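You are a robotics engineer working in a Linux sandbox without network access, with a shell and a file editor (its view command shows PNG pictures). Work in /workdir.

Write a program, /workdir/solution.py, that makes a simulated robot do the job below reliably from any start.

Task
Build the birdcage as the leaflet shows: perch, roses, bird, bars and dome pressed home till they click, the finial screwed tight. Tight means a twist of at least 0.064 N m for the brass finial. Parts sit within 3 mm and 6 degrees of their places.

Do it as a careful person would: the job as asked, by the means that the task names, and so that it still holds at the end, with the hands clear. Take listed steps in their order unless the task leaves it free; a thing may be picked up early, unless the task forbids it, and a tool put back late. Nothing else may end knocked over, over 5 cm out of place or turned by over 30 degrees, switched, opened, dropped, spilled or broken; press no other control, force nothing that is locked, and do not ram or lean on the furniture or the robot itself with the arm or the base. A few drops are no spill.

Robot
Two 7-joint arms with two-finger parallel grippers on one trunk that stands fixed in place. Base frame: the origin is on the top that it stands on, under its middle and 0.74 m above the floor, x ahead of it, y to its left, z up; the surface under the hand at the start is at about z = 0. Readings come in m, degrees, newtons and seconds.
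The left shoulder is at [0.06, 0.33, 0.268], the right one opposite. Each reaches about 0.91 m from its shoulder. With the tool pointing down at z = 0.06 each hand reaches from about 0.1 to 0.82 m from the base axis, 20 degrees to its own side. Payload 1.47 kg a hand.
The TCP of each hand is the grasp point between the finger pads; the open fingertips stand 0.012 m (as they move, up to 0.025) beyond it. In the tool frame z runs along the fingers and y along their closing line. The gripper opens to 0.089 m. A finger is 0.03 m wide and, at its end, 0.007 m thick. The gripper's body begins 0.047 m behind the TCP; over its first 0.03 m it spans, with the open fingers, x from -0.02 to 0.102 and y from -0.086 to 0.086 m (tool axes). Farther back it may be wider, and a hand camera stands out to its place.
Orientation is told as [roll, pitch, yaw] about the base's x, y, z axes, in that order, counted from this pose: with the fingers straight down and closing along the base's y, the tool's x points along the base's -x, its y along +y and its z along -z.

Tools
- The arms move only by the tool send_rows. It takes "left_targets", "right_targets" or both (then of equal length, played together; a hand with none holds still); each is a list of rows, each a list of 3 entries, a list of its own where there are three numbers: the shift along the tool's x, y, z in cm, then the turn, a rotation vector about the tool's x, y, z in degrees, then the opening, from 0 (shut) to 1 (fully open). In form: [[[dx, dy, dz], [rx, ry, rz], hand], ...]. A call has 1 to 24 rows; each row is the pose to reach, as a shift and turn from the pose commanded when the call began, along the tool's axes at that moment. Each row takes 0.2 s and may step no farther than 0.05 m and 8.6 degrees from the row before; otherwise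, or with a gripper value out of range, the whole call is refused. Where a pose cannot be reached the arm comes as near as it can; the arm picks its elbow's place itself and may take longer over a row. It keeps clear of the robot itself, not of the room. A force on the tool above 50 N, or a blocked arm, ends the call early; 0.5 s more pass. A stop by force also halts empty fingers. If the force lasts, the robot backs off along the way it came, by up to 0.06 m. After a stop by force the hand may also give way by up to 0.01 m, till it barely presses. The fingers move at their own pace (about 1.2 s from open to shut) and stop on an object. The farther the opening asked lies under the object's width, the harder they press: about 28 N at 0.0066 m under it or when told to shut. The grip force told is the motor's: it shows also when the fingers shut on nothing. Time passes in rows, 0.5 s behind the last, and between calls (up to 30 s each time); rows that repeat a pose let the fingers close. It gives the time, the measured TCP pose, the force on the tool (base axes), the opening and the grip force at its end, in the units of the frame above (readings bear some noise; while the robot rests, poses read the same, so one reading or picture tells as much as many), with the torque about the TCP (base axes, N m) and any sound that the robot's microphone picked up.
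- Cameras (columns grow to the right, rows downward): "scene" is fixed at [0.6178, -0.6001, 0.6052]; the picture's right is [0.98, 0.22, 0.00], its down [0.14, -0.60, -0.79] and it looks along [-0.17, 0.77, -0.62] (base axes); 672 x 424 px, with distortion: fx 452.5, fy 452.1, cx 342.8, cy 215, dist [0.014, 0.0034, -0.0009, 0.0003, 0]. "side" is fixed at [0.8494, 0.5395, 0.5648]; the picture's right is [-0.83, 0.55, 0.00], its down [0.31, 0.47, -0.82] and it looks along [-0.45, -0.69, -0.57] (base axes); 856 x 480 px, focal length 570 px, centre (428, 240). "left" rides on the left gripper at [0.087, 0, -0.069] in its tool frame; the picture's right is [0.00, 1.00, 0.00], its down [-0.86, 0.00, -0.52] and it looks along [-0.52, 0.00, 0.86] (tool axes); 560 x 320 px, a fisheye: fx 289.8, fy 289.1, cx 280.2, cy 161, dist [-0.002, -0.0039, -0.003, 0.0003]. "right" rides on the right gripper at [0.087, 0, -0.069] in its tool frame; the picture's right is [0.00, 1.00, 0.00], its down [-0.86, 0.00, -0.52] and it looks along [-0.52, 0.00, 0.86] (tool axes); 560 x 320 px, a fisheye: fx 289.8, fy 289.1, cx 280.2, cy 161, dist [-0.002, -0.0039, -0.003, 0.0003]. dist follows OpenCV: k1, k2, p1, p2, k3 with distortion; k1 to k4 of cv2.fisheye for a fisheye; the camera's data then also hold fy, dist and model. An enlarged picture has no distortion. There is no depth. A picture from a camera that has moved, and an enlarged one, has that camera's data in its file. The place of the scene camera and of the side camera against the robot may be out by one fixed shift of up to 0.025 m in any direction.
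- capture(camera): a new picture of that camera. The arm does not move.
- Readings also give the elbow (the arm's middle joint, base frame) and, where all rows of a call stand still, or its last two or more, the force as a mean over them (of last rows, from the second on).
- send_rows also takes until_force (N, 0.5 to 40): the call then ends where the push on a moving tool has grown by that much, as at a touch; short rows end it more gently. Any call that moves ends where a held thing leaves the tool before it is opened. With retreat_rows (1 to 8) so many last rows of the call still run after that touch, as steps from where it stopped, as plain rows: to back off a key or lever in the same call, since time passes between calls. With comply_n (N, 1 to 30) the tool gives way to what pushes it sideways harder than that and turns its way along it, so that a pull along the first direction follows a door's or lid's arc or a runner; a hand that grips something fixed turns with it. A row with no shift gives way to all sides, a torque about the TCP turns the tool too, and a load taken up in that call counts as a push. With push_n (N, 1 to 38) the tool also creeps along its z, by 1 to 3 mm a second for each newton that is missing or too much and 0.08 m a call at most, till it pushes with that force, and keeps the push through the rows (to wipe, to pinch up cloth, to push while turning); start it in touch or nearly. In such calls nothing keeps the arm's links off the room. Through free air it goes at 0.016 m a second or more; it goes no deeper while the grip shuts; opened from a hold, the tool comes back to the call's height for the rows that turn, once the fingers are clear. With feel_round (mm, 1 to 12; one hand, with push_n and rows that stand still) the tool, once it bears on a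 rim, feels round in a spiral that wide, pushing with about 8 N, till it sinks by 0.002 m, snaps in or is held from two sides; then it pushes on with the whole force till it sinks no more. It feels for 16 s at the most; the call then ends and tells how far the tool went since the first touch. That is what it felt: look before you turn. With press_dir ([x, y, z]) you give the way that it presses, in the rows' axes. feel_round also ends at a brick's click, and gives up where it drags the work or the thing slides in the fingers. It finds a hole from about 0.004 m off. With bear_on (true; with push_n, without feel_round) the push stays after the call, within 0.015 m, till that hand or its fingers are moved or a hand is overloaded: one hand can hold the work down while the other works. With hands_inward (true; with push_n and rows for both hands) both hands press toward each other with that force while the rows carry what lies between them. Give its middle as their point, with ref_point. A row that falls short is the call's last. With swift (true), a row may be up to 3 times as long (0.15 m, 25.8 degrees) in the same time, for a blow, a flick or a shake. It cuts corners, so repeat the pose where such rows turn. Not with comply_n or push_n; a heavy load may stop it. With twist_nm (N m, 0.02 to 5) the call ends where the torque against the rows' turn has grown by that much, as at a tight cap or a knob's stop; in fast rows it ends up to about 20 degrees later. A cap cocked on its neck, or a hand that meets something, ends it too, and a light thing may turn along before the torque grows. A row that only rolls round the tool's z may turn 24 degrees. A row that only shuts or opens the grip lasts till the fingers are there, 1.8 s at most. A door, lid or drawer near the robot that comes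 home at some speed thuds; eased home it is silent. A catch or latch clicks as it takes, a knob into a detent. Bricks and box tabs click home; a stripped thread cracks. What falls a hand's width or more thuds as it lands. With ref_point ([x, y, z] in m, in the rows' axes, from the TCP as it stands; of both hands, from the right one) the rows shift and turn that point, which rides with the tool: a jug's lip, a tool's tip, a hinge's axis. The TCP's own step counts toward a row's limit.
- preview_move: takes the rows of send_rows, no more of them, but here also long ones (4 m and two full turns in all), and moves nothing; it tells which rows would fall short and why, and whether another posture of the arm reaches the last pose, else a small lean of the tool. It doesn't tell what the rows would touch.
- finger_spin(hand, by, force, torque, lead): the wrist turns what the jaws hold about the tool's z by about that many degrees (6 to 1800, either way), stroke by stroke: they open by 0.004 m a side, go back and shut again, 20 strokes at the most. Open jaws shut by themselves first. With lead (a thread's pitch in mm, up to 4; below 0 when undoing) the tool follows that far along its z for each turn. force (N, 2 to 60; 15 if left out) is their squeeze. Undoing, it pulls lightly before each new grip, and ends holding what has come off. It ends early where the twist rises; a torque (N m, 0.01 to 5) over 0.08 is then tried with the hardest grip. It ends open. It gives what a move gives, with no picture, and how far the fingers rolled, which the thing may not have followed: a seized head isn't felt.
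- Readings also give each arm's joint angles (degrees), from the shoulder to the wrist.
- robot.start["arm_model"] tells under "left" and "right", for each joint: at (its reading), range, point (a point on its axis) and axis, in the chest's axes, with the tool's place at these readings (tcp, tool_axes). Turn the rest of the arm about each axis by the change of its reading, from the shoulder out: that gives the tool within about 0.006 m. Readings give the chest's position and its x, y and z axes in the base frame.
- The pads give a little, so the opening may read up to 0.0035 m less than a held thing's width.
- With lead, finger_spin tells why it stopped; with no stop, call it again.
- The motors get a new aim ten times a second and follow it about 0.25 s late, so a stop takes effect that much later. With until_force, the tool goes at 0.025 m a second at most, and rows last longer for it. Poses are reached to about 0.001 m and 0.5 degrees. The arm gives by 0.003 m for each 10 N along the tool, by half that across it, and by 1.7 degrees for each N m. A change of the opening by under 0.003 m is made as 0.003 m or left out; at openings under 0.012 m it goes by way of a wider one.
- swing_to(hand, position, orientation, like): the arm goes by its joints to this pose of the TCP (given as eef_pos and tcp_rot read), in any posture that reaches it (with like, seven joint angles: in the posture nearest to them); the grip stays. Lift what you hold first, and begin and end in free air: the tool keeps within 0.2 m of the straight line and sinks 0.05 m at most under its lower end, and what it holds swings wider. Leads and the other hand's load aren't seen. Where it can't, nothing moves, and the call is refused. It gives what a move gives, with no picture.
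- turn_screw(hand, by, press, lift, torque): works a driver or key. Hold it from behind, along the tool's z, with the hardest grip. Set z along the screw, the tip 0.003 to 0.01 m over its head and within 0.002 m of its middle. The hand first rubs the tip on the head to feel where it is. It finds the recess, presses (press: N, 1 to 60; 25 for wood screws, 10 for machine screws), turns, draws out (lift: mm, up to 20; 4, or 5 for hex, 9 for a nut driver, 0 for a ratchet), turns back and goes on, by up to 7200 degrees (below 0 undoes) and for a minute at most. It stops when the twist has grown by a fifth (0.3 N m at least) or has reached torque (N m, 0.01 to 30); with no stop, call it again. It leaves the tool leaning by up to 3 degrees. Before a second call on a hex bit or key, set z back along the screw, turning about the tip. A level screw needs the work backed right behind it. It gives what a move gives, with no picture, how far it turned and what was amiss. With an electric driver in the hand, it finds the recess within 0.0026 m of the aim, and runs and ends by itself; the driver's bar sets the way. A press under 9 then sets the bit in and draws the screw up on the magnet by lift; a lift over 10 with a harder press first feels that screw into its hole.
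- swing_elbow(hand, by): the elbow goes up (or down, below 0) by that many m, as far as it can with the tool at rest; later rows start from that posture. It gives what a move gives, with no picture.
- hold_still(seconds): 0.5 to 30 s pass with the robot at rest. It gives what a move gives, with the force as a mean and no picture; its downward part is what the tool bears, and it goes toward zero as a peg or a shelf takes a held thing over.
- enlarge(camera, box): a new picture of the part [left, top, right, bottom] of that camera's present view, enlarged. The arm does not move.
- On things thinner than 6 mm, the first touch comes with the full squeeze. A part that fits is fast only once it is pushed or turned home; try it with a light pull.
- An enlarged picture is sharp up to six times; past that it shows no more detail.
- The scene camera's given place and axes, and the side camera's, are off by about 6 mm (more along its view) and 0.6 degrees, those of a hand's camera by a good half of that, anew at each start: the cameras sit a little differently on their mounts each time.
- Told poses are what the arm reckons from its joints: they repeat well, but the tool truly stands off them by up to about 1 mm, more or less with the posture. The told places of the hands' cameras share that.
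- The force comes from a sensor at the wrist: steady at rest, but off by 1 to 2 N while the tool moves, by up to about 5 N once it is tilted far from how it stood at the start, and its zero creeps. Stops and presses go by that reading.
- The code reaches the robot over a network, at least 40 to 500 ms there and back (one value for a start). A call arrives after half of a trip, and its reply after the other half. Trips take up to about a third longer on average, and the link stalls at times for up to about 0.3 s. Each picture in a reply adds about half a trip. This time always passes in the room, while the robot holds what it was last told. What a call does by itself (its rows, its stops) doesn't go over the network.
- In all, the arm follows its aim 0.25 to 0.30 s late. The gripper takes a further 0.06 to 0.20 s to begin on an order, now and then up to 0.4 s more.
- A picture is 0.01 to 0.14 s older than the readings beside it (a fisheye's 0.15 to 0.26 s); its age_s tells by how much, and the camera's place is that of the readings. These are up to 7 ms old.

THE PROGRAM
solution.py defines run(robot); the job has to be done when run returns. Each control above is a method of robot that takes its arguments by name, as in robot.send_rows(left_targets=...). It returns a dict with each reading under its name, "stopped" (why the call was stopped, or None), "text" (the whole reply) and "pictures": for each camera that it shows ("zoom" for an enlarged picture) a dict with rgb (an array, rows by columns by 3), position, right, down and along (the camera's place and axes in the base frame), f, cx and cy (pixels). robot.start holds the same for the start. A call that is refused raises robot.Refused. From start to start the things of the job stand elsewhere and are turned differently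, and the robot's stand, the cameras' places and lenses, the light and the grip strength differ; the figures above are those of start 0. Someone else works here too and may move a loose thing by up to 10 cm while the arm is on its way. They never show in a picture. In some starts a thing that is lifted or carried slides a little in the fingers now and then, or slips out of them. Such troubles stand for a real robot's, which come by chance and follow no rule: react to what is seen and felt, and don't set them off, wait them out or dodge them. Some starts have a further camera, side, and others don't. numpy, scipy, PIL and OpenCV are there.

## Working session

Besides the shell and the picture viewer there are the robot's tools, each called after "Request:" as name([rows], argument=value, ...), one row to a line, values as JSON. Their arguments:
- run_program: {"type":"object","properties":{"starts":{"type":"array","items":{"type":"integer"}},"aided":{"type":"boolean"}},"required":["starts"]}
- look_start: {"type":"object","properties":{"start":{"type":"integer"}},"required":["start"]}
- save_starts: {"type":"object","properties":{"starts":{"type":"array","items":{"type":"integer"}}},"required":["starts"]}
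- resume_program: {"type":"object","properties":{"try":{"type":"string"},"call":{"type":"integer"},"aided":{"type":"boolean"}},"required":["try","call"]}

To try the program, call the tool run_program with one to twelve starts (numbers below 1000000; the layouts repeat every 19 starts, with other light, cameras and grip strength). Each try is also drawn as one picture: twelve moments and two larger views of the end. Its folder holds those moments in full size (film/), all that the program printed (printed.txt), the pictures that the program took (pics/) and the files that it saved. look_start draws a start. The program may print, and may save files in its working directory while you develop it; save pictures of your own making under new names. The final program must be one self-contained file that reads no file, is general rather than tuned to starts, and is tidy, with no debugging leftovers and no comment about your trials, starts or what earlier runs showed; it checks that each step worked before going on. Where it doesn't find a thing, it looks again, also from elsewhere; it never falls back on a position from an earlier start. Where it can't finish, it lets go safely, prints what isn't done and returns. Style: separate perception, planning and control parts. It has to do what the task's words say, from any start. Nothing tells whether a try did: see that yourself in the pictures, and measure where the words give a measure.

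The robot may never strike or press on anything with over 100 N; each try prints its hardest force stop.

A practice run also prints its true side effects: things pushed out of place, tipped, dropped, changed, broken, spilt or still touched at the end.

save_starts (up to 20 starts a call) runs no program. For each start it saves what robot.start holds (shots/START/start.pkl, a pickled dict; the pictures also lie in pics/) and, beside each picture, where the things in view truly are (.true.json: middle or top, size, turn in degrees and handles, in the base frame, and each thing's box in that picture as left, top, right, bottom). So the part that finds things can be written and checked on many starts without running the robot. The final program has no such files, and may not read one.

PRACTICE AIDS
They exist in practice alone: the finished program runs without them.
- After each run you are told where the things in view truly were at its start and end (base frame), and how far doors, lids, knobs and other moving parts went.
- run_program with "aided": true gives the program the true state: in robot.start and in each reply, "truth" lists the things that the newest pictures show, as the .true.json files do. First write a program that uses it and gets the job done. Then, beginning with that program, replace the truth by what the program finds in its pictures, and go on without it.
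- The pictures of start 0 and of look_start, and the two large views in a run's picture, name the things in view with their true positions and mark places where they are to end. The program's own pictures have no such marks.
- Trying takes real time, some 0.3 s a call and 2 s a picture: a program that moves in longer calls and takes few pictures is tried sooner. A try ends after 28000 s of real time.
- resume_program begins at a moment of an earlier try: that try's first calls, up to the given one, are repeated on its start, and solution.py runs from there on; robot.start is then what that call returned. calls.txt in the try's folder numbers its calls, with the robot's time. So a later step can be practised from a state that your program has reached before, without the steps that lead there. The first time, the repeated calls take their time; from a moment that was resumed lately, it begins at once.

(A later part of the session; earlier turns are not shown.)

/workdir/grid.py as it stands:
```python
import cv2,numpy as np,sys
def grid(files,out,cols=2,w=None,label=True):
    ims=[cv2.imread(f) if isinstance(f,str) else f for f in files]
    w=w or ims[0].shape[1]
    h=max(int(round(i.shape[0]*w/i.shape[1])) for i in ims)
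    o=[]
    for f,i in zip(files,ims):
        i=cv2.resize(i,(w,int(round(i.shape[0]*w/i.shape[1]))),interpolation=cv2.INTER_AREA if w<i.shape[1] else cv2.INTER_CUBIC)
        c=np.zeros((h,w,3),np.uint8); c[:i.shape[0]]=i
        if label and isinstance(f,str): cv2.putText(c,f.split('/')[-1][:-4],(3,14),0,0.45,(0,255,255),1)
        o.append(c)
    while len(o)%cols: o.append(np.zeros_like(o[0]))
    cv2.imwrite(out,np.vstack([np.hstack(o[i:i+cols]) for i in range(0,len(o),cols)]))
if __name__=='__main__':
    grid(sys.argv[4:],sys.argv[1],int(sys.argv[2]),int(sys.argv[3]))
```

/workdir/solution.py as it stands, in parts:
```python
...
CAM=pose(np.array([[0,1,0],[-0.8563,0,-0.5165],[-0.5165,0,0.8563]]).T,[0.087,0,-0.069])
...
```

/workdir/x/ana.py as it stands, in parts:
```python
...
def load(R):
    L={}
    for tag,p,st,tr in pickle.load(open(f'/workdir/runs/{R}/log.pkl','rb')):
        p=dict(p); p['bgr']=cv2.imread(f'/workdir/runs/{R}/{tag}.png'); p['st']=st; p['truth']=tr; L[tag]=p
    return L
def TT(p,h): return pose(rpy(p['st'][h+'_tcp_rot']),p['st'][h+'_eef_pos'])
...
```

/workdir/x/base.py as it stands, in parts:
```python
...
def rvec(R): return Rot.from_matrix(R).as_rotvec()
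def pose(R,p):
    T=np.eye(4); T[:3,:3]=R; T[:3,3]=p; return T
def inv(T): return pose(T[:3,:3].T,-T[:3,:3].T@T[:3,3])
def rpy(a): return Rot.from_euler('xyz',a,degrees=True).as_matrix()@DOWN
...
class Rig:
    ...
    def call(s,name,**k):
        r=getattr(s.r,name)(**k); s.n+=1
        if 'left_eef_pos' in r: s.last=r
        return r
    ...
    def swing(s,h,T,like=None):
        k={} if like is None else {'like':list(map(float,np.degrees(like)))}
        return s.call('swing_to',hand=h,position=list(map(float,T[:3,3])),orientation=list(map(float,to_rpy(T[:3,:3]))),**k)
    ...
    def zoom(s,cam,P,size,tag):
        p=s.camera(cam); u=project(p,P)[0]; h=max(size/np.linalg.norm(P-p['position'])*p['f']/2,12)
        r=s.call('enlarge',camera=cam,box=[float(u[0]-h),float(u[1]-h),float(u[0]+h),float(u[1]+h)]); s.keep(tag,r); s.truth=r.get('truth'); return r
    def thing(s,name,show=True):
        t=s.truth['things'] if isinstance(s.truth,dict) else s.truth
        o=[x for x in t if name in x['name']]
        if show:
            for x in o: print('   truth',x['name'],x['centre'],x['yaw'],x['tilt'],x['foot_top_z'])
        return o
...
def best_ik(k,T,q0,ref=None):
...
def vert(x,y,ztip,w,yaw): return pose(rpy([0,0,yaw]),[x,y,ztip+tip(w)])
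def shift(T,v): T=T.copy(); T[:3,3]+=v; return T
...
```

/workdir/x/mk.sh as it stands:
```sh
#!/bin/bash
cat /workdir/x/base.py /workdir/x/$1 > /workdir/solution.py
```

```bash
cd /workdir; cut -c1-190 runs/009_start18/out.txt | sed 's/  */ /g'
```

```text
#1 t 1.9 [0.4496, 0.3806, 0.3] [-0.3, 0.2, 90.3] F [0.0, 0.1, -0.1] M [-0.02, -0.01, 0.0] w 0.0888 0.1 
 want [0.45 0.38 0.3 ] [ 0. 0. 90.] [ 33.2 -20.8 -34.5 121.9 -12. 75.8 -86.5] [30.3, -20.5, -32.3, 122.2, -11.0, 75.3, -87.2]
#2 t 4.8 [0.3798, 0.0003, 0.1195] [0.0, 0.1, -90.2] F [0.2, -0.1, 0.0] M [0.02, 0.03, 0.0] w 0.0888 0.0 
 want [0.38 0. 0.12] [ 0. 0. -90.] [ 61.4 6.9 -15.8 128.2 2.6 45.3 -46.1] [58.5, 6.8, -12.8, 128.3, 2.2, 45.1, -45.5]
(0, 0, 0) (0, 0, 0) 1 0 moved [-0.1 -0.3 0. ] err [-0.3 -0. -0.5] [ 0.1 -0. -0.2] [58.5, 6.7, -12.8, 128.3, 2.2, 45.0, -45.6]
(0.1, 0, 0) (0, 0, 0) 1 0 moved [0. 0. 0.] err [-0.4 -0. -0.5] [ 0.1 -0. -0.2] [58.5, 6.7, -12.8, 128.3, 2.2, 45.0, -45.6]
(0.1, 0, 0) (0, 0, 0) 1 0 moved [0. 0. 0.] err [-0.5 -0. -0.5] [ 0.1 -0. -0.2] [58.5, 6.7, -12.8, 128.3, 2.2, 45.0, -45.6]
(0.1, 0, 0) (0, 0, 0) 1 0 moved [0. 0. 0.] err [-0.6 -0. -0.5] [ 0.1 -0. -0.2] [58.5, 6.7, -12.8, 128.3, 2.2, 45.0, -45.6]
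(0, -0.1, 0) (0, 0, 0) 1 0 moved [0. 0. 0.] err [-0.6 0.1 -0.5] [ 0.1 -0. -0.2] [58.5, 6.7, -12.8, 128.3, 2.2, 45.0, -45.6]
(0, -0.1, 0) (0, 0, 0) 1 0 moved [0. 0. 0.] err [-0.6 0.2 -0.5] [ 0.1 -0. -0.2] [58.5, 6.7, -12.8, 128.3, 2.2, 45.0, -45.6]
(0, -0.1, 0) (0, 0, 0) 1 0 moved [0. 0. 0.] err [-0.6 0.3 -0.5] [ 0.1 -0. -0.2] [58.5, 6.7, -12.8, 128.3, 2.2, 45.0, -45.6]
(-0.30000000000000004, 0.30000000000000004, 0) (0, 0, 0) 1 0 moved [0. 0. 0.] err [-0.3 -0. -0.5] [ 0.1 -0. -0.2] [58.5, 6.7, -12.8, 128.3, 2.2, 45.0, -45.6]
(0.2, 0, 0) (0, 0, 0) 1 0 moved [0. 0. 0.] err [-0.5 -0. -0.5] [ 0.1 -0. -0.2] [58.5, 6.7, -12.8, 128.3, 2.2, 45.0, -45.6]
(0.2, 0, 0) (0, 0, 0) 1 0 moved [0. 0. 0.] err [-0.7 -0. -0.5] [ 0.1 -0. -0.2] [58.5, 6.7, -12.8, 128.3, 2.2, 45.0, -45.6]
(0.2, 0, 0) (0, 0, 0) 1 0 moved [1.3 0. 0. ] err [ 0.4 -0. -0.5] [ 0.1 -0. -0.2] [58.4, 6.9, -12.8, 128.1, 2.3, 45.1, -45.7]
(0, -0.2, 0) (0, 0, 0) 1 0 moved [-0.1 0. 0.1] err [ 0.3 0.2 -0.4] [ 0.1 -0. -0.2] [58.4, 6.9, -12.8, 128.1, 2.2, 45.1, -45.7]
(0, -0.2, 0) (0, 0, 0) 1 0 moved [0. 0. 0.] err [ 0.3 0.4 -0.4] [ 0.1 -0. -0.2] [58.4, 6.9, -12.8, 128.1, 2.2, 45.1, -45.7]
(0, -0.2, 0) (0, 0, 0) 1 0 moved [-0.4 -0.9 0. ] err [-0.1 -0.3 -0.4] [ 0.1 -0. -0.2] [58.4, 6.7, -12.8, 128.3, 2.2, 45.0, -45.7]
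(-0.6000000000000001, 0.6000000000000001, 0) (0, 0, 0) 1 0 moved [-1. 0.8 -0.1] err [-0.5 -0.1 -0.5] [ 0.1 -0. -0.2] [58.5, 6.7, -12.7, 128.3, 2.2, 45.0, -45.6]
(0.5, 0, 0) (0, 0, 0) 1 0 moved [ 0.1 -0.1 0. ] err [-0.9 -0.2 -0.5] [ 0.1 -0. -0.2] [58.5, 6.7, -12.7, 128.3, 2.2, 45.0, -45.6]
(0.5, 0, 0) (0, 0, 0) 1 0 moved [1.6 0.1 0. ] err [ 0.2 -0.1 -0.5] [ 0.1 -0. -0.2] [58.3, 6.9, -12.8, 128.1, 2.3, 45.1, -45.7]
(0.5, 0, 0) (0, 0, 0) 1 0 moved [-0.1 0. 0.1] err [-0.4 -0.1 -0.4] [ 0.1 -0. -0.2] [58.4, 6.9, -12.8, 128.1, 2.2, 45.1, -45.7]
(0, -0.5, 0) (0, 0, 0) 1 0 moved [0. 0. 0.] err [-0.4 0.4 -0.4] [ 0.1 -0. -0.2] [58.4, 6.9, -12.8, 128.1, 2.2, 45.1, -45.7]
(0, -0.5, 0) (0, 0, 0) 1 0 moved [ 0.8 -0.7 -0.3] err [ 0.4 0.2 -0.7] [ 0.1 -0. -0.2] [58.3, 6.9, -12.8, 128.1, 2.3, 45.1, -45.9]
(0, -0.5, 0) (0, 0, 0) 1 0 moved [-0.9 -0.8 0.2] err [-0.5 -0.1 -0.5] [ 0.1 -0. -0.2] [58.3, 6.7, -12.8, 128.4, 2.2, 45.0, -45.8]
(-1.5, 1.5, 0) (0, 0, 0) 1 0 moved [-1.4 1.6 0.3] err [-0.4 0. -0.2] [ 0.1 -0. -0.2] [58.4, 6.7, -12.7, 128.3, 2.2, 45.0, -45.6]
(1, 0, 0) (0, 0, 0) 1 0 moved [ 1.7 -0.1 0.7] err [ 0.3 -0.1 0.5] [ 0.1 -0. -0.2] [58.3, 6.8, -12.7, 128.0, 2.2, 45.2, -45.7]
(1, 0, 0) (0, 0, 0) 1 0 moved [ 1.2 -0.1 -0.2] err [ 0.5 -0.2 0.3] [ 0.1 -0. -0.2] [58.2, 7.0, -12.8, 127.8, 2.3, 45.3, -45.9]
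(1, 0, 0) (0, 0, 0) 1 0 moved [0.1 0. 0.1] err [-0.4 -0.2 0.4] [ 0.1 -0. -0.2] [58.2, 7.0, -12.8, 127.9, 2.3, 45.3, -45.9]
(0, -1, 0) (0, 0, 0) 1 0 moved [ 0.7 -0.4 -0.1] err [0.3 0.4 0.3] [ 0.1 -0. -0.2] [58.1, 7.0, -12.8, 127.9, 2.3, 45.2, -46.0]
(0, -1, 0) (0, 0, 0) 1 0 moved [ 0. -1.6 0. ] err [ 0.3 -0.2 0.3] [ 0.1 -0. -0.2] [58.1, 6.8, -12.8, 128.1, 2.2, 45.2, -46.1]
(0, -1, 0) (0, 0, 0) 1 0 moved [-0.8 -0.8 0. ] err [-0.5 0. 0.3] [ 0.1 -0. -0.2] [58.1, 6.6, -12.8, 128.3, 2.2, 45.1, -46.1]
(-3, 3, 0) (0, 0, 0) 1 0 moved [-2.2 2.6 0.1] err [ 0.3 -0.4 0.4] [ 0.1 -0. -0.2] [58.3, 6.7, -12.6, 128.3, 2.1, 45.1, -45.6]
(0, 0, -1) (0, 0, 0) 1 0 moved [-0.3 0. -1.4] err [ 0. -0.4 0. ] [ 0.1 -0. -0.2] [58.3, 6.8, -12.6, 128.3, 2.2, 45.0, -45.6]
(0, 0, -1) (0, 0, 0) 1 0 moved [-0.1 0. -1.1] err [-0.1 -0.4 -0.1] [ 0.1 -0. -0.2] [58.3, 6.9, -12.6, 128.4, 2.2, 44.8, -45.6]
(0, 0, -1) (0, 0, 0) 1 0 moved [ 0. 0.1 -1. ] err [-0.1 -0.3 -0.1] [ 0.1 -0. -0.2] [58.2, 7.0, -12.6, 128.5, 2.3, 44.6, -45.7]
(0, 0, -5) (0, 0, 0) 3 2 moved [ 0.1 0.1 -4.5] err [ 0. -0.2 0.4] [ 0.1 -0. -0.2] [58.2, 7.5, -12.5, 128.7, 2.4, 43.9, -45.8]
(0, 0, -5) (0, 0, 0) 3 2 moved [-0.2 0.1 -5.2] err [-0.2 -0.1 0.2] [ 0.1 -0. -0.2] [58.1, 8.2, -12.4, 128.9, 2.7, 43.0, -45.9]
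(0, 0, -5) (0, 0, 0) 3 2 moved [ 0.2 -0.3 -5.1] err [ 0. -0.4 0.1] [ 0.1 -0. -0.2] [58.0, 8.7, -12.3, 129.2, 2.8, 42.2, -46.1]
(0, 0, 0) (0.3, 0, 0) 1 0 moved [0.1 0.1 0.1] err [ 0.1 -0.3 0.2] [-0.2 0. -0.2] [58.0, 8.7, -12.3, 129.2, 2.8, 42.2, -46.1]
(0, 0, 0) (0.3, 0, 0) 1 0 moved [0.1 0.1 0.2] err [ 0.2 -0.2 0.4] [ 0.3 -0.1 -0.2] [57.7, 8.4, -12.2, 129.7, 3.5, 41.5, -46.8]
(0, 0, 0) (0.3, 0, 0) 1 0 moved [-0.2 0. -0.3] err [ 0. -0.2 0.1] [-0.1 0. -0.2] [57.8, 8.5, -12.2, 129.7, 3.5, 41.5, -46.7]
(0, 0, 0) (-0.9, 0, 0) 1 0 moved [-0.1 0.1 -0.2] err [-0.1 -0.1 -0.1] [ 0.1 -0. -0.2] [57.9, 8.8, -12.2, 129.2, 2.8, 42.2, -46.0]
(0, 0, 40) (0, 0, 0) 3 0 moved [ 0. 0.1 40.2] err [-0.1 0. 0.1] [ 0.2 -0.1 -0.2] [57.7, 4.4, -12.0, 126.9, 1.3, 48.6, -44.9]
(0, 0, -40) (0, 0, 0) 3 3 moved [ -0.3 -0.2 -39.9] err [-0.4 -0.2 0.2] [ 0.1 -0. -0.2] [57.1, 8.6, -11.4, 129.2, 2.6, 42.2, -45.9]
(0, 0, 40) (0, 0, 0) 3 0 moved [ 0.4 0.1 39.6] err [ 0. -0.1 -0.2] [ 0.2 -0.1 -0.2] [56.9, 4.4, -11.2, 127.0, 1.2, 48.5, -44.9]
(0, 0, -40) (0, 0, 0) 3 3 moved [ 0. -0.1 -39.5] err [ 0. -0.2 0.3] [ 0.1 -0. -0.2] [62.3, 8.9, -16.6, 129.1, 3.9, 42.3, -46.8]
(0, 0, 40) (0, 0, 0) 3 0 moved [-0.1 0.2 39.7] err [-0.1 -0. 0. ] [ 0.2 -0.1 -0.1] [62.1, 4.5, -16.5, 127.0, 1.8, 48.6, -45.3]
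(0, 0, -40) (0, 0, 0) 3 3 moved [ -0.1 -0.2 -40.2] err [-0.2 -0.2 -0.2] [ 0.1 -0. -0.2] [61.4, 8.9, -15.7, 129.2, 3.7, 42.2, -46.7]
(40, -60, 0) (0, 0, 0) 3 0 moved [ 39.9 -60.1 0.4] err [-0.3 -0.3 0.2] [ 0.2 -0. -0.2] [55.4, 7.2, -18.7, 131.3, 3.7, 41.7, -55.8]
(-40, 60, 0) (0, 0, 0) 3 3 moved [-40.4 60.1 -0.6] err [-0.7 -0.2 -0.4] [0. 0. 0.] [59.9, 8.8, -14.2, 129.2, 3.2, 42.2, -46.5]
(40, -60, 0) (0, 0, 0) 3 0 moved [ 40.3 -59.8 0. ] err [-0.4 0. -0.4] [ 0.1 0. -0. ] [54.0, 7.3, -17.2, 131.3, 3.4, 41.8, -55.6]
(-40, 60, 0) (0, 0, 0) 3 3 moved [-39.6 59.9 0.2] err [ 0. -0.1 -0.2] [0. 0. 0.] [58.5, 8.8, -12.8, 129.1, 2.9, 42.3, -46.3]
```

```bash
cd /workdir; cat >> x/base.py <<'EOF'
class Hand:
    """command-tracking hand for experiments"""
    def __init__(s,g,h): s.g=g; s.h=h; s.C=g.T(h)
    def fly(s,T):
        q=best_ik(s.g.kin[s.h],T,s.g.q(s.h)); s.g.swing(s.h,T,q); s.C=T.copy()
    def go(s,T,n=None,hold=0,step=0.03,**k):
        rows=s.g.rows(s.C,T,s.g.open[s.h],step,6.,n); rows+=rows[-1:]*hold
        r=s.g.call('send_rows',**{s.h+'_targets':rows},**k)
        if r['stopped']:
            d=T[:3,3]-s.C[:3,3]; t=(s.g.T(s.h)[:3,3]-s.C[:3,3])@d/(d@d+1e-12); s.C=shift(s.C,d*t)
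            if not k: s.say('STOP')
        else: s.C=T.copy()
        return r
    def by(s,v,**k): return s.go(shift(s.C,v),**k)
    def at(s,x=None,y=None,z=None,**k):
        T=s.C.copy()
        for i,v in enumerate((x,y,z)):
            if v is not None: T[i,3]=v
        return s.go(T,**k)
    def grip(s,w): return s.g.grip(s.h,w)
    def say(s,tag): s.g.say(s.h,tag)
    def touch(s,d,F=2): r=s.by([0,0,-d],n=max(2,min(24,int(d/0.0015))),until_force=F); s.say('touch'); return r
    def push(s,F,n=4,**k):
        r=push(s.g,s.h,F,n,**k); s.rebase(); return r
    def rebase(s):
        F=np.array(s.g.last[s.h+'_ft_force']); s.C=shift(s.g.T(s.h),-F*[0.00015,0.00015,0.0003])
    def p(s): return s.g.T(s.h)[:3,3]
EOF
cat > x/e6.py <<'EOF'
print=_print
def run(robot):
    g=Rig(robot); R=Hand(g,'right'); L=Hand(g,'left')
    L.fly(pose(rpy([0,0,90]),[0.45,0.38,0.30]))
    H=R
    def look(tag,P,size=0.12):
        g.zoom('scene',np.array(P,float),size,tag)
    for i,(y,a) in enumerate(((-0.125,157.5),(-0.17,112.5),(-0.215,67.5),(-0.26,22.5),(0.125,-157.5),(0.17,-112.5),(0.215,-67.5),(0.26,-22.5))):
        if i==4:
            R.fly(pose(rpy([0,0,-90]),[0.45,-0.38,0.30])); H=L
        s=-1 if H is R else 1
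        T=vert(0.345,y,0.112,0.012,90*s); H.grip(0.026); H.fly(shift(T,[0,0,0.08])); H.go(T); H.say('at bar'); H.grip(0); H.say('grip'); H.by([0,0,0.15])
        c=np.array([0.38+0.051*np.cos(np.radians(a)),0.051*np.sin(np.radians(a))])
        yaw=(a-90-s*150+90)%180-90+s*150
        T=vert(*c,0.112+0.012+0.003,0.012,yaw); H.fly(shift(T,[0,0,0.14])); H.go(T); H.say('above')
        if i==0:
            for o in ((1,0),(1.5,0),(2,0),(-1,0),(-1.5,0),(-2,0),(0,1),(0,1.5),(0,2),(0,-1),(0,-1.5),(0,-2)):
                H.go(shift(T,[o[0]/1000,o[1]/1000,0])); print(o,((H.p()-T[:3,3])*1000).round(1)); H.touch(0.008,1.5); H.go(shift(H.C,[0,0,T[2,3]-H.C[2,3]]))
            H.go(T)
        H.touch(0.018,2)
        if H.p()[2]>T[2,3]-0.007:
            H.push(10,2,feel_round=3); 
        for F in (6,9,12,15):
            r=H.push(F,comply_n=1)
            if 'snap' in r['text']: break
        H.grip(0.024); H.by([0,0,0.06]); H.say('left')
    look('bars',[0.38,0,0.08],0.2); g.thing('bar'); g.thing('plinth')
    L.fly(pose(rpy([0,0,90]),[0.45,0.38,0.30]))
EOF
x/mk.sh e6.py
```

```text
(no output)
```

Request:
run_program(starts=[18], aided=true)

```text
start 18: the program ran to its end; ended at 374 s after 159 calls; force stops 0; side effects: none; picture: runs/010_start18/film.png
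truly, at the start (base frame, m): green cage ring middle [0.475, -0.205, 0.024], turned 90.0 degrees; turned perch middle [0.525, -0.085, 0.041], turned 90.0 degrees; china bluebird middle [0.484, -0.092, 0.021], turned 80.0 degrees; mauve paper rose middle [0.555, -0.017, 0.022], turned -115.0 degrees; mauve paper rose middle [0.56, 0.142, 0.022], turned -123.0 degrees; cage bar middle [0.345, -0.125, 0.076], turned 90.0 degrees; cage bar middle [0.345, -0.17, 0.076], turned 90.0 degrees; cage bar middle [0.345, -0.215, 0.076], turned 90.0 degrees; cage bar middle [0.345, -0.26, 0.076], turned 90.0 degrees; cage bar middle [0.345, 0.125, 0.076], turned 90.0 degrees; cage bar middle [0.345, 0.17, 0.076], turned 90.0 degrees; cage bar middle [0.345, 0.215, 0.076], turned 90.0 degrees; cage bar middle [0.345, 0.26, 0.076], turned 90.0 degrees; wire dome middle [0.424, 0.169, 0.05], turned -88.0 degrees; brass finial middle [0.532, 0.259, 0.025], turned -168.0 degrees; green cage plinth middle [0.38, 0.0, 0.02], turned 90.0 degrees
truly, at the end (base frame, m): green cage ring middle [0.475, -0.205, 0.024], turned 90.0 degrees; turned perch middle [0.525, -0.085, 0.041], turned 90.0 degrees; china bluebird middle [0.484, -0.092, 0.021], turned 81.0 degrees; mauve paper rose middle [0.555, -0.016, 0.022], turned -115.0 degrees; mauve paper rose middle [0.561, 0.142, 0.022], turned -123.0 degrees; cage bar middle [0.333, 0.019, 0.077], turned 67.0 degrees; cage bar middle [0.382, 0.057, 0.08], turned 38.0 degrees; cage bar middle [0.401, 0.048, 0.078], turned -14.0 degrees; cage bar middle [0.421, 0.069, 0.029], turned 170.0 degrees; cage bar middle [0.271, 0.023, 0.006], turned 11.0 degrees; cage bar middle [0.362, -0.048, 0.077], turned 173.0 degrees; cage bar middle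 [0.402, -0.048, 0.077], turned -158.0 degrees; cage bar middle [0.475, 0.027, 0.025], turned 147.0 degrees; wire dome middle [0.424, 0.169, 0.05], turned -88.0 degrees; brass finial middle [0.532, 0.259, 0.025], turned -168.0 degrees
```

```bash
cd /workdir; grep -v -E "at bar|grip|left|truth" runs/010_start18/out.txt | sed 's/  */ /g; s/stopped in row.*asked/STOPF/; s/; the rest.*//' | cut -c1-230
```

```text
#8 above t 16.6 [0.3328, 0.0192, 0.1519] [0.0, 0.2, -112.5] F [0.7, -0.1, -0.4] M [0.02, 0.13, 0.0] w 0.012 27.3 
(1, 0) [ 1.4 -0.1 0.1]
#10 touch t 19.4 [0.3342, 0.0196, 0.1486] [-0.1, 0.1, -112.5] F [0.3, -0.1, 0.5] M [0.02, 0.05, 0.0] w 0.012 27.7 STOPF; the commanded pose now lies on the row's line, as far along as the tool got"]
(1.5, 0) [ 1.5 0.2 -0.1]
#13 touch t 23.2 [0.3346, 0.0195, 0.1488] [-0.1, 0.1, -112.5] F [-0.2, -0.3, 0.1] M [0.06, -0.03, 0.01] w 0.012 28.5 STOPF; the commanded pose now lies on the row's line, as far along as the tool got"]
(2, 0) [ 1.7 -0. -0.2]
#16 touch t 27.1 [0.3348, 0.0198, 0.1487] [-0.1, 0.1, -112.5] F [0.2, -0.4, 0.2] M [0.07, 0.03, 0.01] w 0.012 27.9 STOPF; the commanded pose now lies on the row's line, as far along as the tool got"]
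(-1, 0) [-1.2 -0. -0.1]
#19 touch t 31.3 [0.332, 0.0198, 0.1439] [-0.1, 0.1, -112.5] F [0.1, 0.1, -0.3] M [0.0, 0.02, 0.01] w 0.012 28.0 
(-1.5, 0) [-1.1 0.1 0.3]
#22 touch t 35.3 [0.3315, 0.0192, 0.1473] [-0.1, 0.1, -112.5] F [0.2, -0.2, -0.1] M [0.04, 0.03, 0.0] w 0.012 27.8 STOPF; the commanded pose now lies on the row's line, as far along as the tool got"]
(-2, 0) [-1.9 0.7 0.6]
#25 touch t 39.2 [0.3304, 0.0194, 0.1488] [-0.1, 0.1, -112.5] F [0.2, 0.0, -0.2] M [0.01, 0.03, 0.0] w 0.012 27.7 STOPF; the commanded pose now lies on the row's line, as far along as the tool got"]
(0, 1) [ 0.2 1.2 -0.2]
#28 touch t 43.1 [0.333, 0.021, 0.1487] [-0.1, 0.0, -112.5] F [0.3, -0.3, 0.6] M [0.05, 0.02, 0.0] w 0.012 28.1 STOPF; the commanded pose now lies on the row's line, as far along as the tool got"]
(0, 1.5) [ 0.2 1.3 -0.2]
#31 touch t 46.9 [0.3332, 0.021, 0.1486] [-0.1, 0.1, -112.5] F [0.1, 0.2, 0.4] M [-0.01, 0.0, 0.0] w 0.012 27.4 STOPF; the commanded pose now lies on the row's line, as far along as the tool got"]
(0, 2) [ 0.5 1.8 -0.5]
#34 touch t 50.8 [0.333, 0.0217, 0.1487] [-0.1, 0.1, -112.5] F [0.1, -0.5, 0.5] M [0.09, 0.01, 0.01] w 0.012 28.2 STOPF; the commanded pose now lies on the row's line, as far along as the tool got"]
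(0, -1) [-0.3 -0.7 0. ]
#37 touch t 54.8 [0.3329, 0.0194, 0.1481] [-0.1, 0.1, -112.5] F [0.1, 0.2, 0.4] M [-0.03, 0.02, 0.01] w 0.012 27.8 STOPF; the commanded pose now lies on the row's line, as far along as the tool got"]
(0, -1.5) [ 0.3 -1.5 -0.2]
#40 touch t 58.8 [0.3334, 0.0185, 0.1486] [-0.1, 0.1, -112.5] F [0.4, 0.1, 0.5] M [0.01, 0.04, 0.0] w 0.012 27.5 STOPF; the commanded pose now lies on the row's line, as far along as the tool got"]
(0, -2) [ 0.1 -1.5 0.1]
#43 touch t 62.5 [0.3329, 0.0179, 0.1488] [-0.1, 0.1, -112.5] F [0.1, -0.5, 0.7] M [0.09, 0.01, 0.0] w 0.012 27.8 STOPF; the commanded pose now lies on the row's line, as far along as the tool got"]
#46 touch t 67.5 [0.3325, 0.0192, 0.139] [-0.1, 0.1, -112.5] F [0.1, 0.4, 0.2] M [0.01, -0.02, 0.01] w 0.012 27.9 STOPF; the commanded pose now lies on the row's line, as far along as the tool got"]
#47 push6 t 69.2 [0.3336, 0.0206, 0.1388] [-0.1, 0.2, -112.5] F [-0.5, -0.6, 6.4] M [-0.02, 0.06, 0.0] w 0.012 28.3 
#48 push9 t 70.9 [0.3338, 0.0214, 0.1387] [-0.1, 0.3, -112.5] F [-0.4, -0.8, 9.3] M [0.01, -0.01, 0.01] w 0.012 27.7 
#49 push12 t 72.7 [0.3351, 0.0218, 0.1383] [-0.2, 0.5, -112.5] F [-0.4, -0.3, 11.7] M [0.05, 0.09, 0.0] w 0.012 27.9 
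#50 push15 t 74.3 [0.3349, 0.0224, 0.1373] [-0.1, 0.6, -112.5] F [-1.2, -0.7, 14.3] M [0.04, 0.07, 0.0] w 0.012 28.1 ['heard: snap']
#59 above t 92.2 [0.3605, 0.0475, 0.1515] [0.1, 0.1, -157.3] F [0.0, -0.1, -0.3] M [0.02, 0.01, 0.01] w 0.012 28.3 
#60 touch t 93.9 [0.3607, 0.048, 0.1489] [0.1, 0.1, -157.3] F [0.1, -0.6, 0.1] M [0.11, -0.01, 0.0] w 0.012 28.4 STOPF; the commanded pose now lies on the row's line, as far along as the tool got"]
#61 push10 t 111.4 [0.3617, 0.0517, 0.1456] [0.0, 0.3, -158.1] F [0.3, -0.9, 7.3] M [-0.02, -0.04, 0.0] w 0.0115 28.1 ['the right tool went since the first touch: [0.0, 0.0024, -0.0032]']
#62 push6 t 113.0 [0.3617, 0.052, 0.1456] [0.2, 0.2, -157.6] F [0.2, -0.6, 5.8] M [0.05, -0.06, 0.01] w 0.0115 28.0 
#63 push9 t 114.8 [0.3622, 0.052, 0.1457] [0.2, 0.2, -157.6] F [0.1, -1.3, 9.2] M [-0.01, 0.01, 0.01] w 0.0115 28.3 
#64 push12 t 116.5 [0.3626, 0.0522, 0.1457] [0.1, 0.4, -157.6] F [0.3, -1.2, 11.9] M [-0.04, 0.01, 0.01] w 0.0115 27.4 
#65 push15 t 118.2 [0.3638, 0.0534, 0.1454] [0.1, 0.6, -157.6] F [0.8, -0.8, 14.5] M [-0.07, 0.0, 0.01] w 0.0115 27.7 
#74 above t 136.7 [0.4001, 0.0471, 0.1517] [0.1, 0.1, 157.7] F [0.2, -0.3, 0.4] M [0.06, 0.02, 0.0] w 0.012 28.0 
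#75 touch t 138.3 [0.4004, 0.0473, 0.1492] [0.2, 0.0, 157.7] F [-0.1, -0.4, 0.3] M [0.08, -0.01, 0.01] w 0.012 27.8 STOPF; the commanded pose now lies on the row's line, as far along as the tool got"]
#76 push10 t 155.9 [0.4001, 0.0499, 0.1458] [-0.2, 0.1, 157.0] F [-1.0, -1.4, 7.8] M [-0.04, 0.12, 0.0] w 0.0115 27.8 ['the right tool went since the first touch: [-0.0002, 0.0022, -0.0032]']
#77 push6 t 157.5 [0.4001, 0.0497, 0.1458] [-0.1, 0.0, 157.4] F [-0.1, -0.8, 5.9] M [-0.04, 0.08, 0.01] w 0.0115 27.5 
#78 push9 t 159.2 [0.4002, 0.0498, 0.1458] [-0.2, 0.0, 157.4] F [-0.3, -1.3, 9.1] M [-0.05, 0.12, 0.01] w 0.0115 27.9 
#79 push12 t 160.9 [0.4009, 0.0506, 0.1457] [-0.3, 0.0, 157.4] F [-0.2, -1.5, 11.9] M [-0.05, 0.18, 0.01] w 0.0115 27.8 
#80 push15 t 162.7 [0.401, 0.0507, 0.1456] [-0.5, 0.1, 157.4] F [0.0, -0.9, 14.2] M [-0.07, 0.09, 0.01] w 0.0115 28.2 
#89 above t 180.8 [0.4271, 0.0188, 0.153] [0.1, 0.0, -67.6] F [-0.1, -0.3, 0.2] M [0.05, -0.01, 0.01] w 0.012 28.3 
#90 touch t 182.5 [0.4272, 0.0185, 0.1487] [0.0, 0.0, -67.6] F [0.3, -0.3, 0.1] M [0.06, 0.04, 0.0] w 0.012 27.4 STOPF; the commanded pose now lies on the row's line, as far along as the tool got"]
#91 push10 t 200.0 [0.4285, 0.0221, 0.1449] [0.0, 0.2, -67.8] F [-0.8, -0.1, 7.4] M [-0.03, 0.16, 0.03] w 0.0115 28.5 ['the right tool went since the first touch: [0.0003, 0.0025, -0.0035]']
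#92 push6 t 201.7 [0.4279, 0.0212, 0.1448] [0.4, 0.4, -67.4] F [0.1, 0.2, 5.9] M [0.07, 0.08, 0.0] w 0.0115 27.8 
#93 push9 t 203.4 [0.4292, 0.0218, 0.1449] [0.1, 0.3, -67.4] F [-0.4, 0.1, 8.4] M [-0.05, 0.13, 0.01] w 0.0115 28.3 
#94 push12 t 205.1 [0.4289, 0.0221, 0.1449] [0.2, 0.3, -67.5] F [-0.3, -0.2, 11.6] M [-0.12, 0.08, 0.0] w 0.0115 27.6 
#95 push15 t 206.8 [0.4297, 0.0226, 0.1447] [0.3, 0.4, -67.5] F [-0.6, 0.0, 14.1] M [-0.11, 0.15, 0.0] w 0.0115 27.3 
#105 above t 226.1 [0.3324, -0.0197, 0.1521] [0.0, 0.2, 112.5] F [-0.2, 0.2, 0.0] M [-0.01, -0.02, -0.01] w 0.012 28.3 
#108 push6 t 247.0 [0.3342, -0.0185, 0.1453] [0.1, 0.4, 112.6] F [-0.3, 0.1, 5.9] M [-0.02, 0.0, -0.01] w 0.0115 28.3 
#109 push9 t 248.6 [0.3343, -0.0191, 0.1452] [0.1, 0.4, 112.6] F [-0.6, 0.9, 9.3] M [0.02, 0.05, -0.01] w 0.0112 28.1 
#110 push12 t 250.3 [0.335, -0.019, 0.1451] [0.2, 0.6, 112.6] F [-1.0, 0.6, 12.4] M [-0.04, 0.1, -0.01] w 0.0115 27.9 
#111 push15 t 251.9 [0.3354, -0.02, 0.1451] [0.1, 0.8, 112.5] F [-0.8, 0.1, 14.9] M [-0.06, 0.07, -0.02] w 0.0115 28.0 
#120 above t 268.8 [0.3604, -0.0468, 0.1516] [0.0, 0.1, 157.3] F [0.0, 0.4, 0.2] M [-0.04, -0.01, 0.0] w 0.012 28.1 
#123 push6 t 290.5 [0.36, -0.0466, 0.1353] [0.1, 0.4, 157.6] F [0.2, 0.3, 5.9] M [0.02, -0.15, -0.01] w 0.0115 28.2 
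#124 push9 t 292.2 [0.3599, -0.0474, 0.1351] [-0.3, 0.6, 157.5] F [-0.3, 0.1, 9.1] M [-0.02, 0.03, -0.01] w 0.0112 27.7 
#125 push12 t 293.9 [0.3603, -0.0479, 0.1346] [-0.3, 0.8, 157.6] F [0.1, 0.4, 12.1] M [0.02, -0.09, -0.01] w 0.0112 27.8 
#126 push15 t 295.7 [0.3609, -0.048, 0.1332] [-0.2, 0.8, 157.6] F [0.0, 1.4, 14.7] M [0.02, -0.04, -0.01] w 0.0112 28.0 ['heard: snap']
#135 above t 313.9 [0.4001, -0.0473, 0.1521] [0.1, -0.2, -157.5] F [-0.3, 0.2, 0.0] M [-0.02, -0.03, 0.0] w 0.012 28.3 
#137 push6 t 318.4 [0.4001, -0.0478, 0.1384] [0.2, -0.2, -157.5] F [-0.9, 0.8, 6.0] M [0.04, 0.05, 0.0] w 0.012 27.3 
#138 push9 t 320.1 [0.4006, -0.0487, 0.1384] [0.4, -0.1, -157.5] F [-0.7, 0.9, 8.9] M [0.06, 0.06, -0.01] w 0.012 27.3 
#139 push12 t 321.9 [0.4008, -0.0492, 0.1383] [0.5, -0.1, -157.5] F [-0.6, 0.9, 11.8] M [0.08, 0.06, -0.01] w 0.012 27.7 
#140 push15 t 323.6 [0.4012, -0.0486, 0.1372] [0.6, 0.0, -157.5] F [-1.3, 1.5, 14.8] M [0.12, 0.02, 0.0] w 0.012 28.3 ['heard: snap']
#149 above t 342.2 [0.4277, -0.0193, 0.152] [0.1, -0.1, 67.8] F [0.1, 0.1, 0.0] M [0.0, 0.02, -0.02] w 0.012 27.7 
#152 push6 t 363.0 [0.4272, -0.0189, 0.1458] [-0.4, 0.1, 67.5] F [-0.2, -0.7, 5.4] M [-0.08, 0.01, -0.02] w 0.0115 27.8 
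#153 push9 t 364.7 [0.4272, -0.0191, 0.1458] [-0.4, 0.0, 67.5] F [-0.4, 0.3, 8.6] M [0.01, 0.04, -0.02] w 0.0115 28.0 
#154 push12 t 366.4 [0.4284, -0.0194, 0.1457] [-0.6, 0.1, 67.5] F [-0.7, 0.6, 12.9] M [0.05, 0.08, -0.03] w 0.0115 27.4 
#155 push15 t 368.1 [0.4291, -0.0197, 0.1456] [-0.7, 0.2, 67.6] F [-0.6, 0.8, 15.6] M [0.01, 0.09, -0.01] w 0.0115 27.9 
```

View /workdir/runs/010_start18/bars.png

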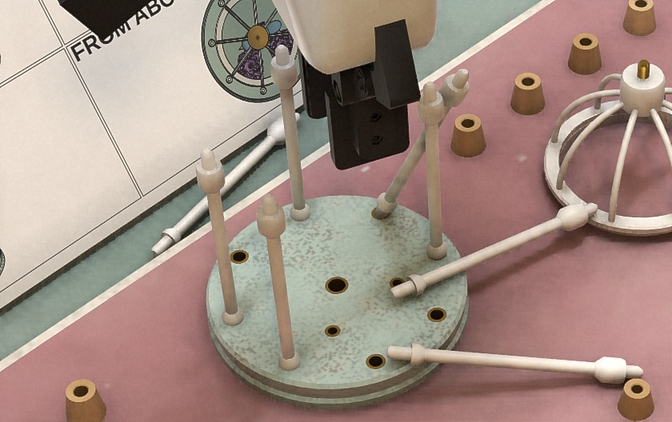

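```bash
cd /workdir; ls -l --time-style=full-iso runs/010_start18 | awk '{print $7,$9}'; ls -l --time-style=full-iso solution.py | awk '{print $7,$9}'; python3 - <<'EOF'
import sys; sys.path.insert(0,'x')
from base import *
for s in (0,1,5,9,16):
    d=pickle.load(open(f'shots/{s}/start.pkl','rb'))
    for h in ('left','right'):
        p=d['pictures'][h]; C=pose(np.array([p['right'],p['down'],p['along']]).T,p['position']); T=pose(rpy(d[h+'_tcp_rot']),d[h+'_eef_pos']); M=inv(T)@C
        print(s,h,M[:3,3],M[:3,2],M[:3,0],p['f'],p['fy'],p['cx'],p['cy'],p['rgb'].shape)
print({k:v for k,v in p.items() if k!='rgb'}); print(d['arm_model']['right']); print([k for k in d])
EOF
```

```text
 
00:31:46.913471295 bars.png
00:00:00.000000000 calls.txt
00:31:56.681471707 film
00:00:00.000000000 film.png
00:31:46.920859827 log.pkl
00:31:46.921114367 out.txt
00:31:46.890058225 pics
00:27:03.748313696 printed.txt
00:27:03.473216799 solution.py
00:26:52.418987163 solution.py
0 left [ 0.0871 -0.0004 -0.069 ] [-0.517  -0.0006  0.856 ] [-0.0002  1.      0.0006] 289.8 289.1 280.2 161.0 (320, 560, 3)
0 right [ 0.0869 -0.0003 -0.0683] [-0.5164 -0.0011  0.8564] [-0.0005  1.      0.0011] 289.8 289.1 280.2 161.0 (320, 560, 3)
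1 left [ 0.0871 -0.0002 -0.0683] [-0.5178  0.0007  0.8555] [ 0.0007  1.     -0.0004] 289.8 289.1 280.2 161.0 (320, 560, 3)
1 right [ 0.0872 -0.0001 -0.0678] [-0.517   0.      0.8561] [0.0006 1.     0.0003] 289.8 289.1 280.2 161.0 (320, 560, 3)
5 left [ 0.087  -0.0004 -0.0686] [-0.5153 -0.002   0.857 ] [-0.0005  1.      0.002 ] 289.8 289.1 280.2 161.0 (320, 560, 3)
5 right [ 0.0869 -0.0008 -0.0678] [-0.5166 -0.0011  0.8562] [0.0007 1.     0.0018] 289.8 289.1 280.2 161.0 (320, 560, 3)
9 left [ 0.0865  0.0002 -0.0688] [-0.5182 -0.0006  0.8552] [0.0013 1.     0.0014] 289.8 289.1 280.2 161.0 (320, 560, 3)
9 right [ 0.0863  0.0004 -0.0681] [-0.5186 -0.0004  0.855 ] [0.0017 1.     0.0015] 289.8 289.1 280.2 161.0 (320, 560, 3)
16 left [ 0.0863 -0.0005 -0.0685] [-0.5179 -0.0008  0.8554] [-0.0009  1.      0.0004] 289.8 289.1 280.2 161.0 (320, 560, 3)
16 right [ 0.0864 -0.0006 -0.0678] [-0.5185  0.0001  0.8551] [ 0.      1.     -0.0001] 289.8 289.1 280.2 161.0 (320, 560, 3)
{'position': array([ 0.4608, -0.0103,  0.3339]), 'right': array([-0.0035,  1.    , -0.0016]), 'down': array([0.8542, 0.0038, 0.52  ]), 'along': array([ 0.52  ,  0.0004, -0.8542]), 'f': 289.8, 'cx': 280.2, 'cy': 161.0, 'fy': 289.1, 'dist': array([-0.002 , -0.0039, -0.003 ,  0.0003]), 'model': 'fisheye', 'age_s': 0.22}
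{'at': [23.87, 21.83, 12.12, 82.69, -4.77, 75.93, -143.92], 'range': [[-175.0, 175.0], [-116.0, 118.0], [-175.0, 175.0], [-3.0, 181.0], [-175.0, 175.0], [-95.0, 178.0], [-175.0, 175.0]], 'point': [[0.06, -0.33, 0.0], [0.06, -0.33, 0.0], [0.1596, -0.2859, 0.272], [0.1987, -0.2565, 0.2529], [0.4854, -0.0539, 0.2448], [0.4854, -0.0539, 0.2448], [0.5469, -0.0091, 0.1479]], 'axis': [[0.0, 0.0, 1.0], [-0.4047, 0.9145, 0.0], [0.34, 0.1505, 0.9283], [-0.5739, 0.8152, 0.0781], [0.7822, 0.5739, -0.2424], [-0.5921, 0.8059, -0.0027], [0.0022, -0.0017, -1.0]], 'slides': [False, False, False, False, False, False, False], 'tcp': [0.5472, -0.0093, -0.0019], 'tool_axes': [[-1.0, -0.0039, -0.0022], [-0.0039, 1.0, -0.0017], [0.0022, -0.0017, -1.0]]}
['stopped', 'text', 'time_s', 'left_eef_pos', 'left_tcp_rot', 'left_ft_force', 'left_ft_torque', 'left_grip_width', 'left_gripper_force', 'left_joint angles', 'left_elbow', 'right_eef_pos', 'right_tcp_rot', 'right_ft_force', 'right_ft_torque', 'right_grip_width', 'right_gripper_force', 'right_joint angles', 'right_elbow', 'chest position', 'chest axes', 'pictures', 'arm_model']
```

```bash
cd /workdir; for r in 002_start0 003_start4 004_start13 005_start13 006_start18 007_start12 007_start18 007_start7 008_start10 009_start18; do echo $r $(stat -c %y runs/$r/solution.py | cut -c12-19) $(stat -c %y runs/$r/film | cut -c12-19) $(wc -l < runs/$r/calls.txt) $(tail -1 runs/$r/calls.txt | cut -c1-40) pics $(ls runs/$r/pics/*.png | wc -l); done; python3 - <<'EOF'
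import sys; sys.path.insert(0,'x')
from ana import *
L=load('003_start4')
for k,p in list(L.items())[:30:2]:
    C=pose(np.array([p['right'],p['down'],p['along']]).T,p['position'])
    h=min(('left','right'),key=lambda h:np.linalg.norm((TT(p,h)@CAM)[:3,3]-C[:3,3]))
    M=inv(TT(p,h))@C; print(k,h,M[:3,3],M[:3,2],M[:3,0],p['f'],p['cx'],p['cy'])
EOF
```

```text
002_start0 00:05:18 00:05:30 18 18 6.9 s enlarge pics 21
003_start4 00:10:09 00:10:50 53 53 49.0 s enlarge pics 36
004_start13 00:12:38 00:13:07 32 32 40.4 s capture pics 21
005_start13 00:13:44 00:14:10 34 34 38.2 s preview_move pics 21
006_start18 00:16:41 00:18:07 85 85 109.0 s enlarge pics 10
007_start12 00:18:51 00:19:24 23 23 34.3 s enlarge pics 7
007_start18 00:18:51 00:19:51 51 51 79.9 s enlarge pics 7
007_start7 00:18:51 00:19:31 26 26 43.0 s enlarge pics 7
008_start10 00:21:18 00:22:36 103 103 118.7 s send_rows pics 6
009_start18 00:25:35 00:26:05 51 51 67.6 s send_rows pics 4
a0 right [ 0.0855 -0.0002 -0.068 ] [-0.5167 -0.0001  0.8561] [-0.0001  1.      0.    ] 289.8 280.2 161.0
bird0 right [ 0.0847 -0.0008 -0.0674] [-0.5174 -0.0007  0.8558] [-0.0006  1.      0.0004] 1476.2 276.4 268.5
rose0 right [ 0.0851 -0.0009 -0.0676] [-0.5188 -0.0006  0.8549] [-0.0012  1.     -0.0002] 1825.2 1122.3 815.1
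bird2 right [ 0.0872  0.0002 -0.0676] [-0.5176  0.0005  0.8556] [-0.0003  1.     -0.0007] 1319.5 274.7 278.6
rose2 right [ 0.0872  0.0005 -0.0675] [-0.5177  0.0005  0.8556] [ 0.0005  1.     -0.0002] 996.0 1029.6 545.7
bird4 right [ 0.0875  0.0005 -0.0679] [-0.5162  0.0006  0.8565] [ 0.001  1.    -0.   ] 1401.4 284.5 283.9
rose4 right [ 0.0874  0.0001 -0.0677] [-0.5163  0.0012  0.8565] [0.0026 1.     0.0002] 2089.1 743.8 -160.7
a1 right [ 0.0881  0.     -0.068 ] [-0.517   0.0007  0.856 ] [0.002  1.     0.0004] 289.8 280.2 161.0
leaf01 right [ 0.0877  0.0009 -0.0682] [-0.5177  0.0006  0.8555] [0.0027 1.     0.001 ] 1404.5 -205.2 431.3
leaf03 right [ 0.0878  0.0008 -0.0681] [-0.5181  0.0006  0.8553] [0.0026 1.     0.001 ] 1395.1 767.2 430.3
leaf05 right [ 0.0878  0.0007 -0.0681] [-0.5178  0.0008  0.8555] [0.0027 1.     0.0008] 1335.1 -200.5 13.6
leaf07 right [ 0.0878  0.0008 -0.0681] [-0.5178  0.0008  0.8555] [0.0026 1.     0.0008] 1328.0 762.0 13.3
ring1 right [ 0.0882 -0.0005 -0.068 ] [-0.5176  0.0019  0.8556] [ 0.0012  1.     -0.0015] 798.8 280.3 281.6
dome0 left [ 0.0874  0.0002 -0.068 ] [-0.5153 -0.0013  0.857 ] [0.0005 1.     0.0019] 1173.8 284.0 275.3
fin0 left [ 0.0874  0.0002 -0.0679] [-0.5159 -0.0016  0.8567] [0.     1.     0.0018] 2089.1 1136.3 -538.6
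```

```bash
cd /workdir; python3 - <<'EOF'
import sys; sys.path.insert(0,'x')
from ana import *
for R in ('003_start4','005_start13'):
  L=load(R); last=None
  for k,p in list(L.items()):
    C=pose(np.array([p['right'],p['down'],p['along']]).T,p['position'])
    h=min(('left','right'),key=lambda h:np.linalg.norm((TT(p,h)@CAM)[:3,3]-C[:3,3]))
    N=TT(p,h)@CAM
    if np.linalg.norm(N[:3,3]-C[:3,3])>0.02 or (last is not None and np.allclose(last,N,atol=1e-3)): continue
    last=N
    Tc=C@inv(CAM)
    print(k,h,np.array(p['st'][h+'_eef_pos']),p['st'][h+'_tcp_rot'],'dcam',((C-N)[:3,3]*1000).round(1),'dtcp',((Tc-TT(p,h))[:3,3]*1000).round(1),np.degrees(rvec(C[:3,:3]@N[:3,:3].T)).round(2),p['st']['chest position'])
EOF
```

```text
a0 right [0.3911 0.0007 0.1893] [0.2, 20.8, 0.0] dcam [ 1.  -0.2 -1.5] dtcp [ 1.  -0.2 -1.5] [-0.   -0.01 -0.  ] [-0.0001, -0.0, 0.268]
bird0 right [ 0.5474 -0.0123  0.1257] [0.0, 21.3, 0.2] dcam [ 1.6 -0.8 -2.3] dtcp [ 1.7 -0.9 -2.2] [-0.04 -0.06 -0.02] [-0.0001, -0.0, 0.268]
bird1 right [ 0.5066 -0.0124  0.1087] [-0.1, -13.8, -0.2] dcam [ 0.4  0.3 -1. ] dtcp [ 0.5  0.5 -0.8] [ 0.06 -0.09  0.07] [-0.0001, -0.0, 0.268]
bird2 right [ 0.474  -0.0125  0.0924] [0.0, -40.8, -0.1] dcam [ 0.7  0.2 -1.2] dtcp [ 0.7  0.2 -1. ] [ 0.04 -0.07  0.01] [-0.0001, -0.0, 0.268]
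bird3 right [0.5057 0.0076 0.1157] [0.3, -14.1, -44.9] dcam [ 0.8 -0.2 -1. ] dtcp [ 1.  -0.1 -1. ] [-0.03  0.01  0.11] [-0.0001, -0.0, 0.268]
bird4 right [0.5256 0.0141 0.1168] [0.0, -13.9, -90.0] dcam [ 0.5  0.2 -1.2] dtcp [ 0.6  0.2 -1.2] [0.02 0.01 0.06] [-0.0001, -0.0, 0.268]
bird5 right [0.5201 0.0587 0.1197] [0.6, -37.0, -89.9] dcam [ 0.8 -0.3 -1.4] dtcp [ 0.8 -0.3 -1.4] [-0.04 -0.01  0.01] [-0.0001, -0.0, 0.268]
a1 right [0.3454 0.0505 0.2259] [0.2, -18.9, -179.9] dcam [ 0.7 -0.  -1.3] dtcp [ 0.7 -0.2 -1.2] [0.06 0.03 0.1 ] [-0.0001, -0.0, 0.268]
ring0 right [ 0.457  -0.2051  0.1461] [-0.1, 21.0, -180.0] dcam [ 0.3 -0.1 -1.5] dtcp [ 0.2 -0.  -1.5] [0.07 0.04 0.05] [-0.0001, -0.0, 0.268]
ring1 right [ 0.5456 -0.2053  0.1014] [0.1, -33.8, 179.7] dcam [ 0.4  0.5 -1.5] dtcp [ 0.4  0.3 -1.4] [-0.03  0.08  0.1 ] [-0.0001, -0.0, 0.268]
dome0 left [0.4457 0.2043 0.1853] [0.0, 21.3, 179.8] dcam [ 0.7 -0.2 -0.8] dtcp [ 0.8 -0.1 -0.9] [ 0.09 -0.08  0.07] [-0.0001, -0.0, 0.268]
dome1 left [0.5608 0.2015 0.1197] [0.2, -41.3, 179.6] dcam [ 0.8  0.2 -1.2] dtcp [ 0.8  0.  -1.1] [0.09 0.08 0.12] [0.0, -0.0, 0.268]
w0 left [0.4798 0.1761 0.3185] [0.1, -58.7, -90.1] dcam [0.5 0.2 0.2] dtcp [0.5 0.3 0.4] [-0.09  0.01 -0.01] [-0.0001, 0.0001, 0.2681]
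```

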